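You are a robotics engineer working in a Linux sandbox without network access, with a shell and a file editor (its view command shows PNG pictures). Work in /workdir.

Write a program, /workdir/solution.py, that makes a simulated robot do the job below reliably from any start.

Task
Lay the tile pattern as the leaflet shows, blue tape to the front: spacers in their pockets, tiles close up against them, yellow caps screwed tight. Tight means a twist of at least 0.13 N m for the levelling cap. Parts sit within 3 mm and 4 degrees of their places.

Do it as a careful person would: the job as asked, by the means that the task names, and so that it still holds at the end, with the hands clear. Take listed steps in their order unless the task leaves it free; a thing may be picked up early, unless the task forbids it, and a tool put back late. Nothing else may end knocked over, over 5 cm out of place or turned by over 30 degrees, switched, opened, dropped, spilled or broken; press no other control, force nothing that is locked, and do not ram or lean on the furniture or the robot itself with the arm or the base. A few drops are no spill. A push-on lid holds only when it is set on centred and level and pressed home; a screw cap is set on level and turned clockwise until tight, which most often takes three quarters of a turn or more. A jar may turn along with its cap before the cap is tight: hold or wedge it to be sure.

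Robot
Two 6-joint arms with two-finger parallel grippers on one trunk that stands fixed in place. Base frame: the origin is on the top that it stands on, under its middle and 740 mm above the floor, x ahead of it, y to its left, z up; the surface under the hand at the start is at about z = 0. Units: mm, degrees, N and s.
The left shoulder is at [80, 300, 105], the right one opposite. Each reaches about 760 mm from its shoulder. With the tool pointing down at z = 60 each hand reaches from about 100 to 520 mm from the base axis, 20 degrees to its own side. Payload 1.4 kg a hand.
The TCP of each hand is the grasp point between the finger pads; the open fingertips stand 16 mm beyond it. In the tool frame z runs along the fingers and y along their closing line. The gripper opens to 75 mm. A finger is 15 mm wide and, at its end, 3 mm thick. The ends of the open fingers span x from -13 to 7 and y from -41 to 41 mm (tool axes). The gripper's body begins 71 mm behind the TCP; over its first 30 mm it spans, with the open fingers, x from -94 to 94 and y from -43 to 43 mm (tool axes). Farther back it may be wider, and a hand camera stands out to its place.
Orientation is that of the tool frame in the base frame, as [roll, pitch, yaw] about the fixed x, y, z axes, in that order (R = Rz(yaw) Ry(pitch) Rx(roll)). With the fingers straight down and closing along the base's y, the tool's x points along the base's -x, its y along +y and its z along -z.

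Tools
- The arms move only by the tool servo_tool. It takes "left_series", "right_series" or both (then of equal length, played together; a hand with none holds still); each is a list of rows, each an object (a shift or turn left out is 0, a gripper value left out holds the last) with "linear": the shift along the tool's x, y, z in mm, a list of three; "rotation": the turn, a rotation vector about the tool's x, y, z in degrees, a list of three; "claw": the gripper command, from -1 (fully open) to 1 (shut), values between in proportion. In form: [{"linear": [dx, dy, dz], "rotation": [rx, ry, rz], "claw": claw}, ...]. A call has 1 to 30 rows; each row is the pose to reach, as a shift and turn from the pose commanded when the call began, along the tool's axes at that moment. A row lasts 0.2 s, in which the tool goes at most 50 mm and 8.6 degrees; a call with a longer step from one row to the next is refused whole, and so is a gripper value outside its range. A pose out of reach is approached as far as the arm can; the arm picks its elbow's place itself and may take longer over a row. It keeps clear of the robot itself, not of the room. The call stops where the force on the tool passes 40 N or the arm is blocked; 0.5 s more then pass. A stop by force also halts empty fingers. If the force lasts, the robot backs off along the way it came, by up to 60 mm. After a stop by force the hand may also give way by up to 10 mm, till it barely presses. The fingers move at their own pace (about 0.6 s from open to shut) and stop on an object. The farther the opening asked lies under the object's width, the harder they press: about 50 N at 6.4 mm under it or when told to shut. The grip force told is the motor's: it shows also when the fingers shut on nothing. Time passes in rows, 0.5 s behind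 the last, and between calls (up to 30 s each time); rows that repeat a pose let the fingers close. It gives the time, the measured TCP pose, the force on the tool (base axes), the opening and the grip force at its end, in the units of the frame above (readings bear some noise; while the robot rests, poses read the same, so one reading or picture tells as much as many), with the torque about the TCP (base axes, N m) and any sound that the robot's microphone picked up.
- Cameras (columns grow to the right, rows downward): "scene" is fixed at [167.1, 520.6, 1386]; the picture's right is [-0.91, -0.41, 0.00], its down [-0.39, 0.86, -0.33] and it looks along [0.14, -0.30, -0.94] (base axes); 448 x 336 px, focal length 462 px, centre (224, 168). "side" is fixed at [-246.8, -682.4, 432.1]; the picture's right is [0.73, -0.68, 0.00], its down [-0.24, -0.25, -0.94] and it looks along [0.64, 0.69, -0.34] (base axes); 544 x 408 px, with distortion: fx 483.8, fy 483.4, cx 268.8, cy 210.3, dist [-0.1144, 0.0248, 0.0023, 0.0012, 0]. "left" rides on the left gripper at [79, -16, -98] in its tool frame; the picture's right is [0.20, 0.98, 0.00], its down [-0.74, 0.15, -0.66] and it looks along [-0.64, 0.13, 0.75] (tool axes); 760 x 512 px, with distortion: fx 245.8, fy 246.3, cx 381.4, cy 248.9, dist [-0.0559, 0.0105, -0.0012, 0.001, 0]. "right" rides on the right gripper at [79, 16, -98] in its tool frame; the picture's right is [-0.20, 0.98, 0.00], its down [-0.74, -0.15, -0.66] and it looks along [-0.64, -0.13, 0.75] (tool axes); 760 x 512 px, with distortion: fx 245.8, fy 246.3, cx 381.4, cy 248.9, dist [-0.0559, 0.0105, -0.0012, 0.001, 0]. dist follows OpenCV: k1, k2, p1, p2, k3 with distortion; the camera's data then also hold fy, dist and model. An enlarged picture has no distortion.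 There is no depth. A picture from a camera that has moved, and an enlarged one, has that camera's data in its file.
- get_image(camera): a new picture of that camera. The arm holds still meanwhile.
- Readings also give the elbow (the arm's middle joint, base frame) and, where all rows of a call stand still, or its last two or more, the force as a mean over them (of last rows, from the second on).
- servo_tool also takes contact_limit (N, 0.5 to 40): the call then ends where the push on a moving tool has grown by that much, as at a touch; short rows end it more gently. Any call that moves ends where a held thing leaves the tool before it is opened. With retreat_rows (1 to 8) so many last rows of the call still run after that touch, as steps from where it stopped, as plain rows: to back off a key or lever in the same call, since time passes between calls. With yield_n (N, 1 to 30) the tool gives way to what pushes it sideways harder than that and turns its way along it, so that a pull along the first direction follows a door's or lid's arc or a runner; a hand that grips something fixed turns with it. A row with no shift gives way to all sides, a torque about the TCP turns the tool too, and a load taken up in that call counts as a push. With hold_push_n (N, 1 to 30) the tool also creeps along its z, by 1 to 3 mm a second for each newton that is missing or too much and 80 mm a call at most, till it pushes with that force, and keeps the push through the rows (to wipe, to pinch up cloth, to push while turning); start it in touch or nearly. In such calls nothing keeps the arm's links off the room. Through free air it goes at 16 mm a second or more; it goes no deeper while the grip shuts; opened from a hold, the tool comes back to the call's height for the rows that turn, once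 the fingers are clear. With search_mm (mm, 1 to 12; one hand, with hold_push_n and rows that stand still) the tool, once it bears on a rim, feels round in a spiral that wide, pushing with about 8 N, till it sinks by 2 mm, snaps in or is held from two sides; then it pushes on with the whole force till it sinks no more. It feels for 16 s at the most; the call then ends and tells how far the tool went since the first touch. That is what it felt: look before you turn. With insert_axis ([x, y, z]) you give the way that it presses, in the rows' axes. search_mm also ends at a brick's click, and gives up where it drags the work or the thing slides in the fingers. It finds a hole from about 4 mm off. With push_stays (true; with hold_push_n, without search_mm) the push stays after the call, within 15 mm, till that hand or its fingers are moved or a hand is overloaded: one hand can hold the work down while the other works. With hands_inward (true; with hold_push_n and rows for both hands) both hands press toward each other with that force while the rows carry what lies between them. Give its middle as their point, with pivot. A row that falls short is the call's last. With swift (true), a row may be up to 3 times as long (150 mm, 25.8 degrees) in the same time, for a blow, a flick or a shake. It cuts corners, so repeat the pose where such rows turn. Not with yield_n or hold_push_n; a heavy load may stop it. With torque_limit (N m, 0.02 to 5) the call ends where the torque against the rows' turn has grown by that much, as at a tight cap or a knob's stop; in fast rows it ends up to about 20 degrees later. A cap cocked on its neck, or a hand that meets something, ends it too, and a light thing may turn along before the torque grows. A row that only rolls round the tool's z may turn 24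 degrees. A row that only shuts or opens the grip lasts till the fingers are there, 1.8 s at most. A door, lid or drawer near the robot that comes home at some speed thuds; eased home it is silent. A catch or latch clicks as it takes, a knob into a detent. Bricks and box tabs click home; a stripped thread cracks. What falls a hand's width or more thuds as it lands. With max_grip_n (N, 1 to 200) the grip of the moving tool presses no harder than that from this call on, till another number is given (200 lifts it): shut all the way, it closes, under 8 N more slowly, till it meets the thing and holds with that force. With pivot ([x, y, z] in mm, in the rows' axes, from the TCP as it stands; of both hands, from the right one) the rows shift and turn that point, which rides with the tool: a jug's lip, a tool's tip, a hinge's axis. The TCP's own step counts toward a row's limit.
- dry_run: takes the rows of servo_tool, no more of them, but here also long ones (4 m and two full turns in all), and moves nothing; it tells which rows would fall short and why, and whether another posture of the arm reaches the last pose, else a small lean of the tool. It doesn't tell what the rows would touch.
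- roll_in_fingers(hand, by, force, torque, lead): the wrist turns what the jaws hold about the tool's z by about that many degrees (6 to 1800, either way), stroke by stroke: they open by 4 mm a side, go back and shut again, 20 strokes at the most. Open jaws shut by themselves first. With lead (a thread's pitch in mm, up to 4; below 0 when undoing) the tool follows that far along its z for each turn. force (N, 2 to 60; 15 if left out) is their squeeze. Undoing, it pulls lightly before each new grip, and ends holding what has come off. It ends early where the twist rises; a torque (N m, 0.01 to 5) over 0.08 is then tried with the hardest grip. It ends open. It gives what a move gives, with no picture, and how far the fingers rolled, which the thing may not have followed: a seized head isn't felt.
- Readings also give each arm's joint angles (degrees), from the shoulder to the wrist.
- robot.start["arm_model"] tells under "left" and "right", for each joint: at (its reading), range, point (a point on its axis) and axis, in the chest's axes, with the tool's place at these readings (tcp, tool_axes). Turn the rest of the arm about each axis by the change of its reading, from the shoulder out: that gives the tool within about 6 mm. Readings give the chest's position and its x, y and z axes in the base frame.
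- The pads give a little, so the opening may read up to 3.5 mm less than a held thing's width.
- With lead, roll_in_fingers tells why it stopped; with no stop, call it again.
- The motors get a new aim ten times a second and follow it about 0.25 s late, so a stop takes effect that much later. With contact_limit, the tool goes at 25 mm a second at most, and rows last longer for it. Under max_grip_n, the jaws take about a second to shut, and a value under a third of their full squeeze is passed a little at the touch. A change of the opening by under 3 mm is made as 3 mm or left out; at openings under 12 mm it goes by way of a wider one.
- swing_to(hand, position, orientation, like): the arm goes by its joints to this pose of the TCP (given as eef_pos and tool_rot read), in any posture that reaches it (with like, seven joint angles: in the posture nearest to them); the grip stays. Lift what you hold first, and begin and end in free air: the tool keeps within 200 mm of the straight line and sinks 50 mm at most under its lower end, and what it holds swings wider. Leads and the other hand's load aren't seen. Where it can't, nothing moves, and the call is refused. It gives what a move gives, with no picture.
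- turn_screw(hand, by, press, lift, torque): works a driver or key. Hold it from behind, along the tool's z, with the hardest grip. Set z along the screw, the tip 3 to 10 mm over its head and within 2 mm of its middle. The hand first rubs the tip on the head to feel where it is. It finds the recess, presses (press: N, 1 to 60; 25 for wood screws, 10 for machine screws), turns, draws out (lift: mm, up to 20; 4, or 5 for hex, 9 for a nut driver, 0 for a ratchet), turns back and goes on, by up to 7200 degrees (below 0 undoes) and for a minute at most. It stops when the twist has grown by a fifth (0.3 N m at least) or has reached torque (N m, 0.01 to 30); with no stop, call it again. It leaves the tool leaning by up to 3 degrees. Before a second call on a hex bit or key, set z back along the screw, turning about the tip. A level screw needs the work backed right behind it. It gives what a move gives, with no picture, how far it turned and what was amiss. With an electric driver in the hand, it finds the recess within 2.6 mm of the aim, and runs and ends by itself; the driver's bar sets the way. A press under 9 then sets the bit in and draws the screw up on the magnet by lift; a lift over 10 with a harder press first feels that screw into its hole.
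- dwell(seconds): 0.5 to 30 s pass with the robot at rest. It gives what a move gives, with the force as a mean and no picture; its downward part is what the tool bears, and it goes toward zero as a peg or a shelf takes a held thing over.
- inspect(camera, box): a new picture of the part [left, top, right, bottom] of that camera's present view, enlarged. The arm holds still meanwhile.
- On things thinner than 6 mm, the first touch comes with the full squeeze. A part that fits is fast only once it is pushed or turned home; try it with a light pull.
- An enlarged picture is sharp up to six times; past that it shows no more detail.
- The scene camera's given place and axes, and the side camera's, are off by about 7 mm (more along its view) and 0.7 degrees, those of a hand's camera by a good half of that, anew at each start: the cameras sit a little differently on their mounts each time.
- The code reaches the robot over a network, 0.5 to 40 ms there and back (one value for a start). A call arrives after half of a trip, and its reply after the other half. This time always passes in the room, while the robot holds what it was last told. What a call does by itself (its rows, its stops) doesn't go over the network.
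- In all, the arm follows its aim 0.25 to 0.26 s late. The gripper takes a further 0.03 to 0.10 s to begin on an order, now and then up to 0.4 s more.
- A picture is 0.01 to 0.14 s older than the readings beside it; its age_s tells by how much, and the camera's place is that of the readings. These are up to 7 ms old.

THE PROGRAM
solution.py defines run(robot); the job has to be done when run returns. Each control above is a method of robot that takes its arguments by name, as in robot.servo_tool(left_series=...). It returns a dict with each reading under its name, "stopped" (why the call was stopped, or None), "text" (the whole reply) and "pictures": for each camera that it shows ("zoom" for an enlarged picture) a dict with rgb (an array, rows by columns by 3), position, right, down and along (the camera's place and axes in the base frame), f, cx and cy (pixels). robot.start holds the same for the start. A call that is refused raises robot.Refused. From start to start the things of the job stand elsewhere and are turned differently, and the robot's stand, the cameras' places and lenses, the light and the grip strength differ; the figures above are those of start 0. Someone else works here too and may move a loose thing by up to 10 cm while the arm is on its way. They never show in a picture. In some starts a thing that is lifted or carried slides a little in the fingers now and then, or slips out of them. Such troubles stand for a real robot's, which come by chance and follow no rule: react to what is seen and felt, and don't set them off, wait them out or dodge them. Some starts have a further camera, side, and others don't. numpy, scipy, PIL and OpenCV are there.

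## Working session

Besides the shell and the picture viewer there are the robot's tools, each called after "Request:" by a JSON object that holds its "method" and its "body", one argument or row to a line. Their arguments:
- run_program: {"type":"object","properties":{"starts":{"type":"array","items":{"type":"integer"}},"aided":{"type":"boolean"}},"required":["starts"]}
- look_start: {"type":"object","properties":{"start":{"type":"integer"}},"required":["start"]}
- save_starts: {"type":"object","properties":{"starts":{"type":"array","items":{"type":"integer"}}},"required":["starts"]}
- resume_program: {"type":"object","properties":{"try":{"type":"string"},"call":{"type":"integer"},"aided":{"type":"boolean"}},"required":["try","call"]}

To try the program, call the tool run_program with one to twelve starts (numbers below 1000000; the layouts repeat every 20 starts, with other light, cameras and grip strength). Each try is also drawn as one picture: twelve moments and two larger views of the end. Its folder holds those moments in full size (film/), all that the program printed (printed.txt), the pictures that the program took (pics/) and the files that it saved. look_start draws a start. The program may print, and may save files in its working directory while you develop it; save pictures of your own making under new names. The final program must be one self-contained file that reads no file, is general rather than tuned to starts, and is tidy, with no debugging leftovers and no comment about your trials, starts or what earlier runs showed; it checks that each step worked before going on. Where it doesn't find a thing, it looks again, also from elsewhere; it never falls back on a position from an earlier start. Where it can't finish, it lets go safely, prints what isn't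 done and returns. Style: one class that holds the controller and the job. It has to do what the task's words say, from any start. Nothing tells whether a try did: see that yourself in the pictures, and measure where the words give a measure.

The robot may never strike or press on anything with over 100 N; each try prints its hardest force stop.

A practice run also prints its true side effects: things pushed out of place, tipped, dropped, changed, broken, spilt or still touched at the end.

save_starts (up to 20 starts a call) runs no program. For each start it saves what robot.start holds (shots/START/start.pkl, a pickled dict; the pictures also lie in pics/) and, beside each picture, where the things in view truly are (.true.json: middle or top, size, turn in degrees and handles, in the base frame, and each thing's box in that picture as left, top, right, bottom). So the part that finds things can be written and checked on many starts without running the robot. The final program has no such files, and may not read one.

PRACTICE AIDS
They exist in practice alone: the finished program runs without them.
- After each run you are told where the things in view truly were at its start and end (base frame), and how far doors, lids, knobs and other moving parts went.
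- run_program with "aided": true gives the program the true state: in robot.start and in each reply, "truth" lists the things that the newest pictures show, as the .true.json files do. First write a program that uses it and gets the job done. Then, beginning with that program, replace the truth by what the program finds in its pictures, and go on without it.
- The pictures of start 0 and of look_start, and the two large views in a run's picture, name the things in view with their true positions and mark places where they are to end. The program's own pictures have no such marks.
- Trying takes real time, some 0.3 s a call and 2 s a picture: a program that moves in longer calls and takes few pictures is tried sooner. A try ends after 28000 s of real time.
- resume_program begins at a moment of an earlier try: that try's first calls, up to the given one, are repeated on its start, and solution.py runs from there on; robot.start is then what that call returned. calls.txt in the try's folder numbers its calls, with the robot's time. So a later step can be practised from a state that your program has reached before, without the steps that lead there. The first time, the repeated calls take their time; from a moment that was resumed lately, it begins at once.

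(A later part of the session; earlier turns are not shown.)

```bash
cd /workdir; cat src/e_motion.py src/f_look.py
```

```text
class TileSetter:
    """Drives the two arms and does the job. A step that fails its check raises RuntimeError and is tried again."""

    def __init__(self, robot):
        self.robot = robot
        self.reply = robot.start
        self.arms = {hand: make_arm(robot.start, hand) for hand in HANDS}
        self.active = None
        self.level = 2 * BOARD_THICKNESS
        self.board = None
        self.parts = []
        self.hints = []
        self.letdowns = []
        self.stock_known = False
        self.failed_routes = []
        self.steps = leaflet_steps()

    # Moving

    def hand(self, arm):
        """Where the hand truly is."""
        return true_chain(arm, (arm.motors - arm.play)[None])[0][0]

    def opening(self, arm):
        return self.reply[arm.name + "_gripper_width"]

    def take_reading(self, arm, reply):
        self.reply = reply
        arm.motors = motor_angles(arm, reply)

    def resume(self, arm):
        """After a stop, the servo holds the pose that it has reached."""
        arm.command, arm.goal = tool_reading(self.reply, arm.name), arm.motors - arm.play

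    def send(self, arm, commands, opening=None, **options):
        """Has the servo follow these commanded poses."""
        poses, last, pace = [], arm.command, 3 if options.get("swift") else 1
        for command in commands:
            step = untwist(inv(last) @ command)
            poses += list(between(last, command, int(max(norm(step[:3]) / 46, norm(step[3:]) / 8) / pace) + 1))
            last = command
        for first in range(0, len(poses), 30):
            batch = np.array(poses[first:first + 30])
            rows = [{"linear": step[:3].tolist(), "rotation": step[3:].tolist()} for step in untwist(inv(arm.command) @ batch)]
            if opening is not None:
                rows[0]["claw"] = float(np.clip(1 - 2 * opening / FULL_OPENING, -1, 1))
            self.take_reading(arm, self.robot.servo_tool(**{arm.name + "_series": rows}, **options))
            arm.command = batch[-1]
            short = "out of reach" in self.reply["text"] and norm(untwist(inv(arm.command) @ tool_reading(self.reply, arm.name))) > 6
            if self.reply["stopped"] or short:
                self.resume(arm)
                raise RuntimeError(self.reply["stopped"] or "the arm fell short")

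    def follow(self, arm, path, **options):
        """Takes the joints through these angles, commanding ahead of them by their sag, friction and backlash."""
        commands = []
        for angles in path:
            moves = np.abs(angles - arm.goal) > 0.03
            arm.drive = np.where(moves, np.sign(angles - arm.goal), arm.drive)
            arm.goal = np.where(moves, angles, arm.goal)
            commands.append(arm.goal + arm.sag + arm.drive * (FRICTION + BACKLASH))
        arm.play = arm.drive * BACKLASH
        self.send(arm, chain(arm, np.clip(commands, arm.limits[:, 0] + 0.1, arm.limits[:, 1] - 0.1))[0], **options)

    def trim(self, arm, gain=1.0):
        """Learns from where the joints came to rest in free air."""
        lag = arm.goal + arm.play - arm.motors
        if np.abs(lag).max() < 2.5:
            arm.sag = np.clip(arm.sag + gain * lag, -2, 2)
        else:
            arm.command = chain(arm, (arm.motors + arm.sag + arm.drive * FRICTION)[None])[0][0]
            arm.goal = arm.motors - arm.play

    def joints_for(self, arm, poses, near=None, slack=1):
        angles, room = solve_leaning(arm, np.array(poses), near)
        if room.min() < -slack:
            raise RuntimeError("a pose is out of reach")
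        return np.clip(angles, arm.limits[:, 0] + 0.4, arm.limits[:, 1] - 0.4)

    def move(self, arm, *targets, step=10, **options):
        """Straight moves from pose to pose."""
        poses = [true_chain(arm, arm.goal[None])[0][0]]
        for target in targets:
            change = untwist(inv(poses[-1]) @ target)
            poses += list(between(poses[-1], target, int(max(norm(change[:3]) / step, norm(change[3:]) / 6)) + 1))
        self.follow(arm, self.joints_for(arm, poses[1:], arm.goal, 4), **options)

    def miss(self, arm, target):
        """The fingertips' shift and turn from where they would be at the target."""
        return untwist(frame(z=-FINGERTIP) @ inv(target) @ self.hand(arm) @ frame(z=FINGERTIP))

    def aim(self, arm, target, within, **options):
        """Comes down on the target till the fingertips are that near; the joints take the same way each time."""
        if strain(arm, target[None])[0] == np.inf and solve(arm, target[None], arm.goal)[1][0] < 0.3:
            raise RuntimeError("a pose is out of reach")
        height = max(self.hand(arm)[2, 3] - target[2, 3], 6)
        for _ in range(4):
            path = self.joints_for(arm, [frame(z=z) @ target for z in np.r_[np.arange(height, 7, -12), 6, 6, 6, 3, 0]], arm.goal, 12)
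            path[:-3] += SWERVE
            self.follow(arm, path, **options)
            miss = self.miss(arm, target)
            if norm(miss[:3]) < within and norm(miss[3:]) < 0.7 * within:
                return
            if norm(miss[:3]) > 12:
                raise RuntimeError("the hand is held up")
            self.trim(arm, 0.5)
            height = 6

    def travel(self, arm, target, **options):
        """Up, across above everything, and down to the target."""
        if self.active not in (None, arm):
            self.park(self.active)
        self.active = arm
        here = self.hand(arm)
        hanging = max(FINGERTIP, norm(arm.held.in_hand[:3, 3])) + 8 if arm.held else FINGERTIP
        level = self.level + HEIGHT["spacer"] + 14 + hanging
        tops = np.array([frame(z=max(level - pose[2, 3], 0)) @ pose for pose in (here, target)])
        rise = self.joints_for(arm, between(here, tops[0], int((tops[0, 2, 3] - here[2, 3]) / 14) + 1), arm.motors, 20)
        fall = self.joints_for(arm, [tops[1], *between(tops[1], target, int((tops[1, 2, 3] - target[2, 3]) / 14) + 1)], None, 12)
        change = fall[0] - rise[-1]
        count = int(max(norm(tops[1, :3, 3] - tops[0, :3, 3]) / 34, np.abs(change).max() / 7)) + 2
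        share = np.linspace(0, 1, count + 1)[1:-1]
        share -= 0.07 * np.sin(2 * np.pi * share)
        swing = rise[-1] + share[:, None] * change
        poses = true_chain(arm, swing)[0]
        outward = poses[:, :2, 3] - arm.foot[:2]
        radii = norm(outward, axis=1)
        bulge = (1 - np.cos(np.radians(change[0] / 2))) * 4 * share * (1 - share) * radii
        poses[:, :2, 3] += np.maximum(-bulge, 10 - clearance(arm, swing))[:, None] * outward / radii[:, None]
        poses[:, 2, 3] = tops[0, 2, 3] + share * (tops[1, 2, 3] - tops[0, 2, 3])
        across, room = solve_leaning(arm, poses, swing)
        self.follow(arm, np.r_[rise, np.where(room[:, None] > -1, across, swing), fall], **options)
        self.trim(arm, 0.4)

    def park(self, arm):
        """Takes the arm out of the other one's way."""
        self.active = arm
        self.travel(arm, frame(*arm.foot[:2], 150, 25 * SIDE[arm.name]) @ frame(x=250) @ DOWN)
        self.active = None

    def set_fingers(self, arm, opening, **options):
        self.send(arm, [arm.command], opening, **options)

    # Looking

    def look(self, arm, points=None):
        """A picture from the hand: the whole of it, or the part that shows these points, enlarged."""
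        camera = self.hand(arm) @ arm.camera
        if points is None:
            picture = self.robot.get_image(camera=arm.name)["pictures"][arm.name]
        else:
            pixels, size = project(arm.lens, apply(inv(camera), points)), arm.lens.size
            extent = size * np.clip((np.ptp(pixels, axis=0) / size).max(), 1 / 5, 0.9)
            corner = np.clip((pixels.min(0) + pixels.max(0) - extent) / 2, 0, size - extent)
            box = np.r_[corner, corner + extent].round().tolist()
            picture = self.robot.inspect(camera=arm.name, box=box)["pictures"]["zoom"]
        return make_view(picture, camera, posed(gripper_solids(self.opening(arm)), inv(arm.camera)))

    def look_closely(self, arm, kind, *poses, margin=8):
        cloud = SHAPES[kind].cloud
        box = grid(*zip(cloud.min(0) - [margin, margin, 0], cloud.max(0) + [margin, margin, 0]))
        return self.look(arm, np.concatenate([apply(pose, box) for pose in poses]))

    def outlook(self, arm, spot, turn=0):
        """A pose from which the camera sees this spot clear of the fingers, or None."""
        point, choices = np.r_[spot, self.level], grid(span(100, 20), np.arange(0, 26, 5))
        toward = bearing(point - arm.foot)
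        poses = yawed(toward + choices[:, 0]) @ pitched(-choices[:, 1]) @ DOWN
        poses[:, :3, 3] = point - poses[:, :3, :3] @ (arm.camera[:3, 3] + 230 * np.array([-0.33, 0, 0.944]))
        cost = strain(arm, poses) + choices[:, 1] + 0.12 * np.abs(choices[:, 0] - turn)
        cost[poses[:, 2, 3] < self.level + 70] = np.inf
        return poses[cost.argmin()] if cost.min() < np.inf else None

    # Calibrating

    def find_board(self):
        """Finds the board in the scene camera's picture, or else with the hands' cameras."""
        def views():
            picture = self.robot.get_image(camera="scene")["pictures"]["scene"]
            yield make_view(picture, camera_pose(picture))
            for spot, arm in itertools.product(grid([300, 400], [0, 120, -120]), self.arms.values()):
                pose = self.outlook(arm, spot)
                if pose is not None:
                    self.travel(arm, pose)
                    yield self.look(arm)

        for view in views():
            fit = board_by_its_tape(view, self.level)
            if fit and fit.quality > 0.35:
                self.board = levelled(fit.pose)
                return
        raise RuntimeError("the board is not to be seen")

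    def find_fingers(self, arm):
        """Learns how the camera sits on the hand from a picture of the open fingers."""
        hand = self.hand(arm)
        view = self.look(arm, apply(hand, grid([-12, 16], [-52, 52], [0, 24])))
        view.solids = []
        offsets = grid(span(12, 1.2), span(11, 1.2), span(14, 1.2), [0], [0], [0])
        fingers = [(finger_shape(self.opening(arm)), np.eye(4))]
        fit = locate([view], fingers, hand, offsets, 1.2, [8, 8, 8, 0.03, 0.03, 0.03], finest=0.4)
        if fit and fit.quality > 0.42:
            arm.camera, arm.fingers_found = inv(twist(fit.offset)) @ arm.camera, True

    def calibrate_arm(self, arm):
        """Looks at the board from various postures and fits the arm's model to what it saw."""
        for number, (turn, lean, roll, height, back) in enumerate(POSTURES):
            toward = bearing(self.board[:3, 3] - arm.foot)
            above = frame(*self.board[:3, 3] + [0, 0, height], toward)
            poses = np.array([above @ frame(x=-nearer, yaw=-turn * SIDE[arm.name]) @ twist([-back, 0, 0, roll, -lean - more, 0]) @ DOWN
                              for more in (0, 8, 16) for nearer in range(0, 220, 10)])
            usable = strain(arm, poses) < np.inf
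            if not usable.any():
                continue
            self.travel(arm, poses[usable.argmax()], opening=FULL_OPENING)
            if number > 1 and not arm.fingers_found:
                self.find_fingers(arm)
            view = self.look(arm)
            if len(arm.sightings) < 3:
                offsets = grid(span(60, 7), span(60, 7), span(12, 12), span(4, 4), span(4, 4), span(9, 3))
                fit = locate([view], alone("board"), self.board, offsets, 7, [40, 40, 20, 5, 5, 6], tries=6, finest=1.5)
            else:
                offsets = grid(span(18, 4), span(18, 4), span(8, 8), span(2, 2), span(2, 2), span(3, 1.5))
                fit = locate([view], alone("board"), self.board, offsets, 4, [15, 15, 10, 2, 2, 3], finest=1.5)
            if fit and fit.quality > 0.4:
                doubt = np.hypot(fit.doubt, [0.4, 0.4, 0.4, 0.08, 0.08, 0.08])
                arm.sightings.append(Record(angles=arm.motors - arm.play, board=inv(view.pose) @ fit.pose, doubt=doubt))
                self.board = calibrate(self.arms.values(), self.board)
                self.level = self.board[2, 3]
        if not is_calibrated(arm):
            raise RuntimeError(f"the {arm.name} arm can't be calibrated")

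    # Finding the parts

    def survey(self, spot, turn=0):
        """Notes the parts that can be seen about this spot."""
        arm = self.arms["left" if spot[1] > 0 else "right"]
        pose = self.outlook(arm, spot, turn)
        if pose is None:
            return
        self.travel(arm, pose, opening=FULL_OPENING)
        view, noted = self.look(arm), []
        if any(hint.sure and norm(spot - hint.pose[:2, 3]) < 220 for hint in self.hints):
            self.note_strays(arm, view, spot)
        for found in parts_in(view, self.level - BOARD_THICKNESS):
            near = [part for part in self.parts if same_spot(part, found)]
            known = min(near, key=lambda part: norm(part.pose[:2, 3] - found.pose[:2, 3]), default=None)
            if known is None and not found.sure:
                self.hints.append(found)
            elif known is None:
                self.parts.append(found)
                noted.append(found)
            elif found.sure and not known.slot and not known.stray and not any(known is part for part in noted):
                add_hues(known, found.hues)
                if found.clarity > 0.9 * known.clarity:
                    known.pose, known.clarity = found.pose, found.clarity
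                noted.append(known)

    def note_strays(self, arm, view, spot):
        """Takes enlarged looks at what may be a lost part; that may have fallen over, or lie on something."""
        for part in self.parts:
            if part.stray and not part.slot and norm(part.pose[:2, 3] - spot) < 40:
                add_hues(part, glaze_hues(view, part.pose))
        over_board = (np.abs(apply(inv(self.board), np.r_[spot, 0]))[:2] < [168, 115]).all()
        looks = []
        for kind, guess in likely_places(view, self.level if over_board else self.level - BOARD_THICKNESS, spot, 105):
            if kind in self.missing_kinds() and looks.count(kind) < 4 and not any(lies_at(part, kind, guess) for part in self.parts):
                looks.append(kind)
                zoom = self.look_closely(arm, kind, guess, margin=25)
                pose = locate_fallen(zoom, kind, guess)
                if pose is not None and not any(lies_at(part, kind, pose) for part in self.parts):
                    self.parts.append(seen_part(zoom, kind, pose, True, 0, stray=True))

    def is_doubtful(self, part):
        """Whether a loose part was seen at this very spot twice before, and could not be had."""
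        return not part.slot and sum(norm(part.pose[:2, 3] - spot) < 8 for spot in self.letdowns) > 1

    def count(self, sort):
        return sum(sort_of(part) == sort and not self.is_doubtful(part) for part in self.parts)

    def missing(self):
        return [sort for sort, count in STOCK.items() if self.count(sort) < count]

    def missing_kinds(self):
        return {sort if sort in GRIP else "tile" for sort in self.missing()}

    def forget(self, *parts, dropped=False):
        """These parts are not where they were, or were dropped there; the search for them begins there."""
        for part in parts:
            self.parts = [other for other in self.parts if other is not part]
            part.clarity = len(self.hints) + 1
            self.hints.append(part)
            if not dropped:
                self.letdowns.append(part.pose[:2, 3])
        self.stock_known = False

    def review_colours(self):
        """Glare makes a glaze look pale, so pale tiles get a look from both sides while there are too many of them."""
        for turn, part in itertools.product((70, -70), self.parts):
            if sort_of(part) == "cream" and not part.slot and turn not in part.sides and self.count("cream") > STOCK["cream"]:
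                part.sides.append(turn)
                self.survey(part.pose[:2, 3], turn)

    def search(self, turn):
        """Looks till no part is missing: from three sides where there are hints of one, then from one side everywhere."""
        kinds = self.missing_kinds()
        hints = [hint for hint in self.hints if hint.kind in kinds]
        hints = [hint for hint in hints if hint.sure] or [hint for hint in hints if not any(same_spot(hint, part) for part in self.parts)]
        spots = np.array([hint.pose[:2, 3] for hint in hints]).reshape(-1, 2)
        first = list(spots[peaks(spots, np.array([hint.clarity for hint in hints]), 60, 4)])
        kin = [part.pose[:2, 3] for part in self.parts if part.kind in kinds and not self.on_board(part)]
        middle = first[0] if first else np.mean(kin, 0) if kin else self.board[:2, 3]
        everywhere = sorted(grid([240, 370, 500], self.board[1, 3] + span(420, 140)), key=lambda spot: norm(spot - middle))
        for side, spot in [*itertools.product((0, 65, -65), first), *itertools.product([0], everywhere)]:
            self.review_colours()
            if self.missing():
                self.survey(spot, turn + side)

    def take_stock(self, step):
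        """Searches once for whatever is missing, and again from other sides for what this step needs."""
        def lacking():
            return {slot.sort for slot in step if not slot.part} - {sort_of(part) for part in self.parts if not part.slot}

        for turn in (0, 70, -70, 35, -35):
            if lacking() or not self.stock_known:
                self.search(turn)
                self.stock_known = True
        if lacking():
            raise LookupError(f"a {step[0].kind} is nowhere to be seen")
        if not self.missing():
            self.hints = []

    # Seeing things close by

    def on_board(self, part):
        return part.in_hand is None and (np.abs(inv(self.board) @ part.pose[:, 3])[:2] < [168, 115]).all()

    def blockers(self, *ignored):
        """The solids of all parts but these."""
        others = [part for part in self.parts if not any(part is one for one in ignored)]
        return [planes for part in others for planes in posed(SHAPES[part.kind].solids, part.pose)]

    def sight_board(self, views, ignored=None):
        """Finds the board anew, with what lies on it, as seen from where the hand is now."""
        riders = [part for part in self.parts if self.on_board(part)]
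        shown = [part for part in riders if part is not ignored]
        pieces = alone("board") + [(SHAPES[part.kind], inv(self.board) @ part.pose) for part in shown]
        best = Record(quality=0.25, pose=None)
        for reach, grain, lift, tilt in ((6, 2, 4, 1), (24, 4, 12, 2), (110, 6, 8, 2)):
            if best.quality < (0.5 if reach < 100 else 0.38):
                offsets = grid(span(reach, grain), span(reach, grain), span(lift, max(grain, 3)), [0], [0], span(reach / 5, grain / 2))
                spread = [reach, reach, lift, tilt, tilt, reach / 4]
                fit = locate(views, pieces, self.board, offsets, grain, spread, self.blockers(*shown), tries=2 * tilt, finest=0.7)
                best = fit if fit and fit.quality > best.quality + 0.04 else best
        if best.pose is None:
            raise RuntimeError("the board is not where it was")
        for part in riders:
            part.pose = best.pose @ inv(self.board) @ part.pose
        self.board = best.pose

    def sight_part(self, views, part, reach, tilt=1.0, level=None):
        """Finds a part that lies within reach of where it is thought to be, or flat at this level over the board."""
        kind, grain = part.kind, max(1.5, reach / 7)
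        guess, lift = (part.pose, 4) if level is None else (self.board @ levelled(inv(self.board) @ part.pose, level), 0.3)
        turn = {"tile": 0.7 * reach, "spacer": 1.5 * reach, "cap": 0.01}[kind]
        tilts = span(2 * tilt, 5)
        offsets = grid(span(reach, grain), span(reach, grain), span(lift * reach / 8, 2 * grain), tilts, tilts, span(turn, 2 * grain))
        spread = np.array([reach, reach, lift, tilt, tilt, turn])
        blockers = self.blockers(part) + posed(SHAPES["board"].solids, self.board) * (level is not None)
        fit = locate(views, alone(kind), guess, offsets, grain, spread, blockers, tries=3)
        if not fit or fit.quality < (0.4 if norm(fit.offset[:2]) < 8 else 0.55):
            return False
        part.pose = polish(views, alone(kind), fit, guess, spread, blockers).pose
        return True

    def sight_held(self, arm, views):
        """Finds how the held part sits in the fingers."""
        part, hand = arm.held, self.hand(arm)
        pinch = frame(z=GRIP[part.kind].tips + 4, yaw=bearing(inv(part.in_hand)[:3, 1]) - 90)
        spin = {"tile": 1, "spacer": 10, "cap": 0.01}[part.kind]
        pieces, guess, spread = [(SHAPES[part.kind], inv(pinch))], hand @ part.in_hand @ pinch, np.array([5, 2, 5, 1.5, 8, spin])
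        offsets = grid(span(9, 1.5), span(3, 1.5), np.arange(-9, 4, 1.5), [0], span(15, 3.75), span(spin, 5))
        blockers = self.blockers(part) + posed(SHAPES["board"].solids, self.board)
        searches = ((offsets[offsets[:, 4] == 0], 1), (offsets, 1.5))
        fit = best_of(locate(views, pieces, guess, starts, grain, spread, blockers, tries=3) for starts, grain in searches)
        if not fit or fit.quality < 0.3:
            raise RuntimeError(f"the {part.kind} is not seen in the fingers")
        part.pose = polish(views, pieces, fit, guess, spread, blockers).pose @ inv(pinch)
        part.in_hand = inv(hand) @ part.pose
        self.confirm_colour(views[0], part)

    def confirm_colour(self, view, part):
        sort = sort_of(part)
        add_hues(part, glaze_hues(view, part.pose))
        if sort_of(part) != sort:
            raise RuntimeError("the tile has another colour")
```

```bash
cd /workdir; cat src/h_work.py src/z_run.py; cat dev/plan3.py
```

```text
    # Taking and setting down

    def take(self, part, route):
        """Grips a part after a close look at it."""
        arm, kind = route.arm, part.kind
        self.travel(arm, frame(z=HEIGHT[kind] - GRIP[kind].tips + 22) @ part.pose @ route.grip, opening=route.opening)
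        view = self.look_closely(arm, kind, part.pose, margin=16)
        if not self.sight_part([view], part, *((9, 4) if tilt_of(part.pose) > 5 else (14, 1))):
            self.forget(part)
            raise RuntimeError(f"the {kind} is not where it was")
        self.confirm_colour(view, part)
        self.aim(arm, part.pose @ route.grip, 2)
        self.set_fingers(arm, 0, max_grip_n=200)
        if not self.holds(arm, part):
            self.forget(part)
            raise RuntimeError(f"the fingers missed the {kind}")
        in_hand = inv(self.hand(arm)) @ part.pose
        part.in_hand = frame(y=-apply(in_hand, [0, 0, GRIP[kind].tips])[1]) @ in_hand
        arm.held, arm.taken_at = part, Record(hand=self.hand(arm), pose=self.hand(arm) @ part.in_hand)

    def holds(self, arm, part):
        return -5 < self.opening(arm) - GRIP[part.kind].width < 3

    def sight_both(self, arm, place):
        """Sees the held part and the board; gives the hand's pose that has the part at the place."""
        part = arm.held
        if not self.holds(arm, part):
            raise RuntimeError(f"the {part.kind} has slipped out of the fingers")
        part.pose = self.hand(arm) @ part.in_hand
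        views = [self.look(arm), self.look_closely(arm, part.kind, part.pose, self.board @ place)]
        self.sight_board(views)
        self.sight_held(arm, views[1:])
        return self.board @ place @ inv(part.in_hand)

    def lower(self, arm, place, top, bottom, allowed):
        """Taps the held part down from top to bottom over a place, till the hand gets within allowed of the bottom."""
        part, bias = arm.held, np.zeros(2)
        for attempt in range(12):
            goal = self.sight_both(arm, place) if attempt % 3 == 2 else self.board @ place @ inv(part.in_hand)
            self.move(arm, frame(*bias, top) @ goal, frame(*bias, top) @ goal, frame(*bias, bottom) @ goal, step=5)
            landed = (self.hand(arm) @ part.in_hand - self.board @ place)[:3, 3]
            if landed[2] < bottom + allowed:
                return
            bias = np.clip(bias - 0.5 * landed[:2], -3, 3)
            self.move(arm, frame(z=top - landed[2]) @ levelled(self.hand(arm) @ part.in_hand) @ inv(part.in_hand))
        raise RuntimeError(f"the {part.kind} does not go down")

    def set_down(self, arm, place, rise, press):
        """Lowers the held part from that height into a place on the board, aiming press beyond it, and lets go once it is down."""
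        part = arm.held
        approach = OVER_STEMS if part.kind == "tile" else rise
        self.travel(arm, frame(z=approach + 5) @ levelled(self.board, self.level) @ place @ inv(part.in_hand))
        if approach > rise:
            goal = self.sight_both(arm, place)
            self.move(arm, frame(z=approach + 5) @ goal, frame(z=rise + 5) @ goal)
        self.aim(arm, frame(z=rise) @ self.sight_both(arm, place), 1.6)
        if rise > 20:
            self.lower(arm, place, rise, rise - 11, 4.5)
            rise = min(rise - 11, 13)
        tips_below = max(-apply(inv(part.in_hand), [7, 0, FINGERTIP])[2], 0)
        self.lower(arm, place, rise, tips_below - press, press + 2.4)
        self.let_go(arm)
        self.check(arm, part, place[2, 3])

    def let_go(self, arm):
        """Opens the fingers and lifts them clear."""
        part, kind = arm.held, arm.held.kind
        part.pose = self.hand(arm) @ part.in_hand
        self.set_fingers(arm, GRIP[kind].loose)
        arm.held = part.in_hand = None
        self.lift(arm, HEIGHT[kind] - GRIP[kind].tips + 22)

    def lift(self, arm, height):
        self.move(arm, frame(z=height) @ true_chain(arm, arm.goal[None])[0][0])

    def check(self, arm, part, level):
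        """Measures where a part lies on the board, at about this level; looks again from higher up if need be."""
        for reach, tilt in ((6, 3), (14, 6)):
            views = [self.look(arm), self.look_closely(arm, part.kind, part.pose, margin=reach + 2)]
            self.sight_board(views, part)
            if part.kind == "tile" and self.sight_part(views[1:], part, reach, 0.15, level) or self.sight_part(views[1:], part, reach, tilt):
                return
            self.lift(arm, 20)
        if not part.slot:
            self.forget(part)
        raise RuntimeError(f"the {part.kind} is not where it was set down")

    def offset(self, part, place):
        """A part's shift from a place, its turn from it and its tilt."""
        pose = inv(self.board @ place) @ part.pose
        return pose[:3, 3], wrap(yaw_of(pose), 360 / GRIP[part.kind].alike) * (part.kind != "cap"), tilt_of(pose)

    def sits(self, part, place, slack=0):
        shift, turn, tilt = self.offset(part, place)
        return norm(shift[:2]) < 2.4 + slack and shift[2] < 2.2 and abs(turn) < 3.2 + slack and tilt < 3.5 + slack

    # Pushing and screwing home

    def push_home(self, slot):
        """Pushes a tile of an outer row against its spacers with the shut fingers; if it jams, at the end that lags."""
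        part, side = slot.part, np.sign(slot.home[1, 3])
        lag, last_gap = 1.8 if slot.home[0, 3] else 3.5, np.inf
        for _ in range(6):
            shift, turn, _ = self.offset(part, slot.home)
            gap, slope = side * shift[1], side * np.radians(turn)
            if gap + 45 * slope * -np.sign(slot.home[0, 3] or -slope) < 0.7 and gap < 1.1 and abs(turn) < 2:
                return
            jammed = gap > last_gap - 0.5 and abs(turn) > 1
            along = 34 * np.sign(slope) if jammed else np.clip(1040 * slope / max(gap, 0.5), -34, 34)
            way = gap + slope * along + lag
            touch = self.board @ slot.home @ frame(shift[0] + along + np.clip(along, -5, 5), side * (28.6 + gap + slope * along), 1)
            start, near, end = (touch @ frame(y=side * y) for y in (5, 0.5, -way))
            costs = {hand: np.maximum(self.efforts(arm, part, start, 8, 0), self.efforts(arm, part, end, 0, 0)) + 20 * (arm is not self.active)
                     for hand, arm in self.arms.items()}
            hand = min(costs, key=lambda name: costs[name].min())
            if costs[hand].min() == np.inf:
                raise RuntimeError("the tile can't be pushed")
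            arm, grip = self.arms[hand], grips_on("tile")[np.unravel_index(costs[hand].argmin(), costs[hand].shape)]
            above = frame(z=26) @ start @ grip
            if arm is not self.active or norm(untwist(inv(above) @ self.hand(arm)) / [1, 1, 1, 0.3, 0.3, 0.3]) > 90:
                self.travel(arm, above, opening=0)
                self.check(arm, part, 0)
                continue
            self.move(arm, above, opening=0)
            self.aim(arm, start @ grip, 1.6)
            self.move(arm, near @ grip, end @ grip, end @ grip, step=2.5)
            self.move(arm, end @ frame(y=4 * side) @ grip, above)
            part.pose = self.board @ slot.home @ frame(shift[0], side * gap / 3, 0, yaw_of(inv(self.board @ slot.home) @ part.pose) - turn)
            self.check(arm, part, 0)
            lag, last_gap = min(lag + 0.8, 4), gap

    def turn_cap(self, stroke, axis, turns, **options):
        """Takes the hand about a cap's axis through these clockwise turns, along the thread; gives the torque on it."""
        poses = [axis @ frame(z=-CAP_PITCH * turn / 360, yaw=-turn) @ stroke.grip for turn in turns]
        self.follow(stroke.arm, self.joints_for(stroke.arm, poses, None, 4), **options)
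        return self.reply[stroke.arm.name + "_ft_torque"][2]

    def screw_down(self, slot):
        """Spins a cap down in long strokes with a light grip, then tightens it degree by degree with a firm one."""
        cap, stroke = slot.part, self.stroke_for(slot)
        arm, heights, drags, stopped = stroke.arm, [np.inf], [], False
        self.travel(arm, frame(z=30) @ self.board @ levelled(inv(self.board) @ cap.pose, yaw=0) @ stroke.grip, opening=GRIP["cap"].loose)
        self.check(arm, cap, None)
        for _ in range(40):
            axis, height = self.board @ levelled(inv(self.board) @ cap.pose, yaw=0), self.offset(cap, slot.home)[0][2]
            if norm(self.miss(arm, axis @ stroke.grip)[:3]) > 2.2:
                self.aim(arm, axis @ stroke.grip, 2)
            if height < 2 and (stopped or height > heights[-1] - 0.4):
                turned = self.tighten(stroke, axis, max(np.median(drags), 0.03))
                if turned < stroke.sweep:
                    break
            elif len(heights) > 5 and height > heights[-5] - 0.8:
                if height > CAP_SEAT - 1.5:
                    cap.slot = slot.part = None
                raise RuntimeError("the cap does not run down")
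            else:
                turned, stopped = self.spin(stroke, axis)
            heights.append(height)
            self.set_fingers(arm, GRIP["cap"].loose)
            back = np.r_[np.arange(turned - 10, 0, -20), 0, 0, 0]
            sunk = frame(z=-min(CAP_PITCH * turned / 360, height))
            drags.append(-self.turn_cap(stroke, sunk @ axis, back, swift=True))
            cap.pose = sunk @ cap.pose
            if not self.sight_part([self.look_closely(arm, "cap", cap.pose)], cap, 5, 2):
                raise RuntimeError("the cap is not seen on its spacer")
        else:
            raise RuntimeError("the cap does not get tight")
        self.set_fingers(arm, GRIP["cap"].loose)
        self.lift(arm, 30)
        self.check(arm, cap, None)

    def spin(self, stroke, axis):
        """One stroke with a grip that slips before it does harm; gives how far it went and whether the twist stopped it."""
        self.set_fingers(stroke.arm, 0, max_grip_n=10)
        turns = np.r_[2, 6, 12, 20, np.linspace(32, stroke.sweep, max(stroke.sweep - 10, 0) // 13)]
        try:
            self.turn_cap(stroke, frame(z=-1) @ axis, turns, swift=True, torque_limit=0.15)
        except RuntimeError as stop:
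            if "torque" not in str(stop):
                raise
            heading = bearing((axis @ stroke.grip)[:3, 1]) - bearing(self.hand(stroke.arm)[:3, 1])
            return wrap(heading - 90) + 90, True
        return stroke.sweep, False

    def tighten(self, stroke, axis, drag):
        """Turns on till the twist, less the wrist's own drag, is enough; gives how far that was."""
        self.set_fingers(stroke.arm, 0, max_grip_n=40)
        turned, twist_felt = 0, 0
        while twist_felt < CAP_TWIST and turned < stroke.sweep:
            turned += 1.2 if twist_felt > 0.04 or turned < 5 else 3
            twist_felt = self.turn_cap(stroke, frame(z=-1) @ axis, [turned] * 4) - drag
            if twist_felt > CAP_TWIST - 0.02:
                twist_felt = np.mean([self.turn_cap(stroke, frame(z=-1) @ axis, [turned]) for _ in range(4)]) - drag
        return turned

    # The job

    def bring(self, part, slot, route):
        """Carries a part along a route, and sees that it sits at its slot's place, if it has one."""
        self.failed_routes.append(route)
        self.take(part, route)
        self.set_down(route.arm, route.place, route.rise, 4 if slot else 0)
        if slot:
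            if not self.sits(part, slot.place, 3 * (slot.place != slot.home).any()):
                raise RuntimeError(f"the {part.kind} does not sit in its place")
            part.slot, slot.part = slot, part
        self.failed_routes = []

    def stand_up(self, part, route):
        """Turns a fallen part upright in the air and lets it go just over a resting place, where it is then looked for."""
        self.failed_routes.append(route)
        self.take(part, route)
        self.travel(route.arm, route.release)
        self.let_go(route.arm)
        self.forget(part, dropped=True)

    def finish(self, slot):
        """Pushes or screws a part home, and sees that it sits there."""
        if slot.kind == "cap":
            self.screw_down(slot)
        elif slot.kind == "tile" and slot.home[1, 3]:
            self.push_home(slot)
        if not self.sits(slot.part, slot.home):
            raise RuntimeError(f"the {slot.kind} is not home")
        shift, turn, _ = self.offset(slot.part, slot.home)
        slot.part.pose = self.board @ slot.home @ frame(*shift[:2] / 2, 0, turn / 2)
        slot.done = True

    def put_back(self, arm):
        """Sets the held part down where it was taken."""
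        part, taken = arm.held, arm.taken_at
        self.travel(arm, frame(z=14) @ taken.hand)
        self.move(arm, taken.hand, taken.hand, step=5)
        self.let_go(arm)
        part.pose = taken.pose

    def recover(self):
        """Frees both hands after a setback."""
        for arm in self.arms.values():
            part = arm.held
            if part and self.holds(arm, part):
                self.put_back(arm)
            elif part:
                part.pose, part.in_hand, arm.held = self.hand(arm) @ part.in_hand, None, None
                self.forget(part, dropped=True)
            elif arm is self.active and 3 < self.opening(arm) < 70:
                self.set_fingers(arm, min(self.opening(arm) + 10, FULL_OPENING))

    def persist(self, action, *arguments):
        """Does an action; after a setback, frees the hands and takes it up again."""
        for attempt in range(8):
            try:
                if attempt:
                    self.recover()
                return action(*arguments)
            except (RuntimeError, self.robot.Refused) as setback:
                reason = setback
                print("Setback:", reason)
        raise RuntimeError(reason)

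    def advance(self, step):
        """Does the next thing that one of the leaflet's steps needs."""
        unfinished = [slot for slot in step if slot.part and not slot.done]
        if unfinished:
            return self.finish(unfinished[0])
        self.take_stock(step)
        for part in filter(has_fallen, self.parts):
            route = self.righting(part)
            if route.cost < np.inf:
                return self.stand_up(part, route)
        return self.bring(*self.next_move(step))

    def do_step(self, step):
        for _ in range(6 * len(step)):
            self.persist(self.advance, step)
            if all(slot.done for slot in step):
                return
        raise RuntimeError(f"the {step[0].kind}s don't get to their places")

    def prepare(self):
        """Finds the board, calibrates both arms on it, and then finds the parts."""
        for arm in self.arms.values():
            self.park(arm)
        if self.board is None:
            self.find_board()
        for arm in self.arms.values():
            if not is_calibrated(arm):
                self.calibrate_arm(arm)
        for side in (-1, 1):
            for x, y in ((130, 260), (130, 410), (30, 410), (-70, 410), (-70, 260), (30, 260)):
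                self.survey(self.board[:2, 3] + [x, side * y])

    def withdraw(self):
        self.recover()
        for arm in sorted(self.arms.values(), key=lambda arm: arm is not self.active):
            self.park(arm)

    def work(self):
        """Does the job, and tells what is left undone."""
        try:
            self.persist(self.prepare)
            for step in self.steps:
                self.do_step(step)
        except Exception as reason:
            print("Gave up:", reason)
        try:
            self.persist(self.withdraw)
        except RuntimeError as reason:
            print("The hands may not be clear:", reason)
        left = [f"{slot.sort} at {slot.home[:2, 3]}" for step in self.steps for slot in step if not slot.done]
        print("Not done: " + ", ".join(left) if left else "All parts are home and the caps are tight.")


def run(robot):
    TileSetter(robot).work()
# python3 dev/plan3.py SRCDIR seed0 seed1 : plans whole jobs on made-up layouts with mixed arm models
import sys,glob,json,pickle,time
exec(''.join(open(f).read() for f in sorted(glob.glob('/workdir/'+sys.argv[1]+'/[a-y]_*.py'))))
np.set_printoptions(precision=0,suppress=True,linewidth=200)
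M=pickle.load(open('/workdir/tmp/models.pkl','rb')); ST=pickle.load(open('/workdir/shots/0/start.pkl','rb'))
def fake(seed):
    g=np.random.default_rng(seed); j=TileSetter(Record(start=ST)); ks=g.integers(0,20,2)
    for h,k in zip(HANDS,ks): j.arms[h].model=M[k][h]['model']; j.arms[h].camera=M[k][h]['camera']
    c=np.array([g.choice([320,370]),g.choice([-60,-10,40,90])],float)
    if g.random()<.15: c+=g.uniform(-1,1,2)*[15,30]
    b,yaw=c.copy(),-90
    if g.random()<.45: b+=g.uniform(-1,1,2)*[30,45]; yaw=g.choice([-90,0,90,180])+g.uniform(-10,10)
    j.board=frame(*b,25,yaw); j.level=25; j.info='kit %s board %s %.0f models %s'%(c,b,yaw,ks)
    def mk(kind,P,h=0): j.parts.append(Record(kind=kind,pose=P,hues=np.array([h,h]),slot=None,in_hand=None,clarity=1,stray=False,sides=[]))
    for dy,cs in zip((-255,255,385),('GCC','GRG','RRC')):
        for dx,col in zip((-105,0,105),cs): mk('tile',frame(*c+[dx,dy],19,-90),{'G':-.2,'R':.2,'C':0}[col])
    for kind,dy in (('spacer',-350),('cap',-412)):
        odd=g.integers(0,4)
        for i,dx in enumerate((-120,-40,40,120)): mk(kind,frame(*c+[dx,dy]+(i==odd)*g.uniform(-20,20,2),13,g.uniform(0,360) if i==odd else -90))
    return j
def el(arm,*H): return solve(arm,np.array(H))[0][:,2].min()
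def plan(j,verbose=False):
    out=[]; relays=0; low=[]
    for step in j.steps:
        n=0
        while any(x.part is None for x in step):
            n+=1
            if n>10: out.append('FAIL loop'); return out,relays,low
            loose=[p for p in j.parts if not p.slot and p.kind==step[0].kind]
            try: p,slot,r=j.next_move(step)
            except RuntimeError as e: out.append('FAIL %s %s slots %s'%(step[0].kind,[(sort_of(p),p.pose[:2,3].round().tolist()) for p in loose],[(s.sort,s.home[:2,3].tolist()) for s in step if not s.part])); return out,relays,low
            a=r.arm; G=p.pose@r.grip; S=j.board@r.place@r.grip
            e0=el(a,G,frame(z=HEIGHT[p.kind]-GRIP[p.kind].tips+22)@G); e1=el(a,S,frame(z=(OVER_STEMS if p.kind=='tile' else r.rise)+5)@S); low+=[e0,e1]
            if verbose: print(sort_of(p),p.pose[:2,3],a.name,'%.0f'%r.cost,r.place[:2,3],'' if slot else 'RELAY','el %.0f %.0f'%(e0,e1),'tips',(r.grip@[0,0,16,1])[:3])
            j.active=a; p.pose=j.board@r.place; x=''; relays+=not slot
            if slot:
                p.slot,slot.part=slot,p; p.pose=j.board@slot.home
                if p.kind=='cap':
                    try: k=j.stroke_for(slot)
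                    except RuntimeError: out.append('FAIL stroke'); continue
                    e2=el(k.arm,*[frame(z=z)@p.pose@frame(yaw=-w)@k.grip for w in range(0,k.sweep+1,15) for z in(0,10)]); j.active=k.arm; low.append(e2)
                    if e2<33 or k.sweep<70: x='[%s e%.0f sw%d]'%(k.arm.name[0],e2,k.sweep)
                if p.kind=='tile' and slot.home[1,3]:
                    side=np.sign(slot.home[1,3]); worst=0
                    for along in(-39,0,39):
                        touch=j.board@slot.home@frame(along,side*33.6,1); start,end=touch@frame(y=side*5),touch@frame(y=-side*8)
                        C={h:np.maximum(j.efforts(arm,p,start,8,0),j.efforts(arm,p,end,0,0)) for h,arm in j.arms.items()}; h=min(C,key=lambda h:C[h].min())
                        if C[h].min()==np.inf: x+='[FAIL push %d at %s]'%(along,slot.home[:2,3])
                        else:
                            e=el(j.arms[h],frame(z=26)@start@grips_on('tile')[np.unravel_index(C[h].argmin(),C[h].shape)]); low.append(e)
                            if e<30 and not along: x+='[push e%.0f]'%e
            if min(e0,e1)<33 or r.cost>40 or x: out.append('%s%s%d%s(%.0f,%.0f)%s'%(sort_of(p)[0] if p.kind!='cap' else 'k',a.name[0].upper(),r.cost,'' if slot else '*',e0,e1,x))
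    return out,relays,low
if __name__=='__main__':
  for s in range(int(sys.argv[2]),int(sys.argv[3])):
    j=fake(s); t=time.time(); out,relays,low=plan(j,len(sys.argv)>4); low=np.array(low)
    print(s,j.info,' '.join(out),'| relays',relays,'low',(low<33).sum(),'%.0fs'%(time.time()-t),flush=True)
```

```bash
cd /workdir; cat tmp/plan_034.txt | cut -c1-330; cat dev/ed.py; cat dev/build.sh; cat dev/e7.py
```

```text
0 kit [355.   9.] board [355.   9.] -90 models [17 12]  | relays 0 low 0 6s
1 kit [383.  79.] board [403.  71.] 81 models [ 9 10] sR29(67,32) cR25*(101,18) cL36(29,56) rL29(98,3) | relays 4 low 6 19s
2 kit [320. -10.] board [326.  11.] 171 models [16  5] rL7(115,33) | relays 0 low 1 6s
3 kit [320. -60.] board [320. -60.] -90 models [16  1]  | relays 1 low 0 7s
4 kit [370.  40.] board [376.  29.] 83 models [14 18] rR21(22,74) gL5(74,33) | relays 1 low 2 8s
5 kit [320.  90.] board [293.  80.] 81 models [13 16] cL22(27,94) | relays 0 low 1 8s
6 kit [370. -10.] board [399.   2.] -3 models [ 8 10] FAIL tile [('green', [265.0, -265.0]), ('cream', [475.0, -265.0]), ('green', [265.0, 245.0]), ('red', [370.0, 245.0]), ('red', [265.0, 375.0]), ('red', [370.0, 375.0]), ('cream', [475.0, 375.0])] slots [('red', [104.0, 0.0])] | relays 0 low 0 11s
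7 kit [370.  90.] board [358. 124.] 186 models [18 12] sR31(119,29) cR28(71,13) | relays 3 low 2 18s
8 kit [320.  90.] board [320.  90.] -90 models [14  6]  | relays 1 low 0 11s
9 kit [370. -10.] board [370. -10.] -90 models [ 8 17] rL35(106,27) rL15(128,32) | relays 0 low 2 6s
10 kit [320. -60.] board [321. -93.] 7 models [15 19] rL14(117,26) | relays 1 low 1 7s
11 kit [370. -10.] board [349.  29.] 83 models [2 2] cR18(105,30) rL20(107,31) | relays 0 low 2 6s
12 kit [370.  90.] board [361.  66.] 172 models [12  5] gR15(124,14) rL8(90,31) kR35(129,28) | relays 0 low 3 9s
13 kit [370.  90.] board [345. 130.] 80 models [17 17]  | relays 5 low 0 23s
14 kit [370. -10.] board [370. -10.] -90 models [ 3 16] rL31(108,30) | relays 0 low 1 6s
15 kit [370.  90.] board [374.  58.] 177 models [18 13] gL22(129,30) | relays 1 low 1 11s
16 kit [365.  -3.] board [388.  29.] 186 models [10 11] gR20(129,32)[FAIL push -39 at [-104.   54.]] rL11(105,32) kR31(123,30) | relays 0 low 3 7s
17 kit [320. -60.] board [303. -70.] 182 models [14 16] gR21(22,79) rL7(118,28) | relays 0 low 2 5s
18 kit [320.  40.] board [348.  46.] 92 models [17  7] cR18(113,31) rL17(116,27) FAIL tile [('green', [215.0, 295.0])] slots [('green', [0.0, -54.0])] | relays 0 low 2 5s
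19 kit [320.  90.] board [309. 110.] 181 models [11  8]  | relays 1 low 0 12s
20 kit [321. -15.] board [297.  28.] 179 models [17  5]  | relays 0 low 0 6s
21 kit [320.  40.] board [328.  83.] -98 models [ 6 15]  | relays 1 low 0 11s
22 kit [375. -62.] board [375. -62.] -90 models [15  7] rL28(126,8) | relays 1 low 1 6s
23 kit [308.  49.] board [308.  49.] -90 models [ 0 13]  | relays 0 low 0 8s
24 kit [370. -10.] board [370. -10.] -90 models [7 6] rL32(107,29) kR1(31,66) | relays 0 low 2 6s
25 kit [370. -60.] board [340. -88.] 6 models [10  3] cR11(107,31) rL3(106,31) | relays 1 low 2 7s
26 kit [376. -41.] board [376. -41.] -90 models [17  9] rL20(126,32) | relays 1 low 1 7s
27 kit [315.  16.] board [315.  16.] -90 models [ 0 13]  | relays 0 low 0 6s
28 kit [320.  90.] board [293.  75.] 9 models [13 17]  | relays 0 low 0 8s
29 kit [370.  40.] board [348.  -3.] -2 models [18  1] cR8(73,33) | relays 0 low 1 6s
30 kit [373.   7.] board [373.   7.] -90 models [2 4] kR1(30,60) | relays 0 low 1 6s
31 kit [320. -60.] board [320. -60.] -90 models [10 18] FAIL tile [('green', [215.0, -315.0])] slots [('green', [0.0, -54.0])] | relays 1 low 0 5s
32 kit [370.  40.] board [381.  83.] 183 models [17  3] gL21(93,15)[FAIL push -39 at [-104.   54.]] kR30(109,32) | relays 3 low 2 15s
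33 kit [320.  40.] board [325.  27.] 181 models [17  8] FAIL tile [('green', [215.0, 295.0])] slots [('green', [0.0, -54.0])] | relays 0 low 0 7s
34 kit [320.  90.] board [320.  90.] -90 models [1 0]  | relays 1 low 0 12s
35 kit [370. -10.] board [370. -10.] -90 models [2 6] rL41(107,27) rL16(126,33) kR1(31,66) | relays 0 low 3 6s
36 kit [320. -10.] board [331.  -9.] 188 models [7 3]  | relays 0 low 0 5s
37 kit [376.  29.] board [376.  29.] -90 models [ 3 14]  | relays 0 low 1 6s
38 kit [320. -60.] board [320. -60.] -90 models [4 9]  | relays 1 low 0 6s
39 kit [314.  45.] board [314.  45.] -90 models [19 10]  | relays 0 low 0 7s
40 kit [320.  40.] board [331.  78.] 87 models [11 14] cR28(117,13) kR35(78,28) | relays 0 low 2 7s
41 kit [380. 111.] board [380. 120.] -88 models [13 19] cL1(30,80) cR18(98,28) gR14(119,25) | relays 4 low 3 24s
42 kit [370. -10.] board [370. -10.] -90 models [ 1 15] rL31(108,30) | relays 0 low 1 6s
43 kit [330. -55.] board [345. -76.] -1 models [10 13] cL16(87,26) | relays 1 low 1 7s
44 kit [370. -10.] board [370. -10.] -90 models [13  2] rL30(107,30) | relays 0 low 1 6s
45 kit [370.  40.] board [370.  40.] -90 models [18 11]  | relays 0 low 0 7s
46 kit [320. -60.] board [320. -60.] -90 models [10 18] FAIL tile [('green', [215.0, -315.0])] slots [('green', [0.0, -54.0])] | relays 1 low 0 5s
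47 kit [370.  90.] board [398.  74.] 187 models [ 1 14] gL31(130,3)[FAIL push -39 at [-104.   54.]][FAIL push 0 at [-104.   54.]] cR11(64,27) | relays 3 low 2 18s
48 kit [320.  40.] board [320.  40.] -90 models [2 7] gL24(20,96) FAIL tile [('green', [215.0, 295.0])] slots [('green', [0.0, -54.0])] | relays 0 low 1 7s
49 kit [370.  40.] board [370.  40.] -90 models [0 7]  | relays 0 low 0 7s
def sub(f,a,b,n=1):
    f='/workdir/'+f; s=open(f).read()
    if s.count(a)!=n: print('!! NOT APPLIED',f,s.count(a),a[:80]); return
    open(f,'w').write(s.replace(a,b))
cd /workdir; cat src/[a-y]_*.py dev/harness.py "$@" > solution.py; python3 -m py_compile solution.py
def run(robot):
    j=start_dev(robot,Dev)
    try: j.work(); j.say('end')
    except Exception: print(traceback.format_exc()[-900:])
    finally: save_log()
```

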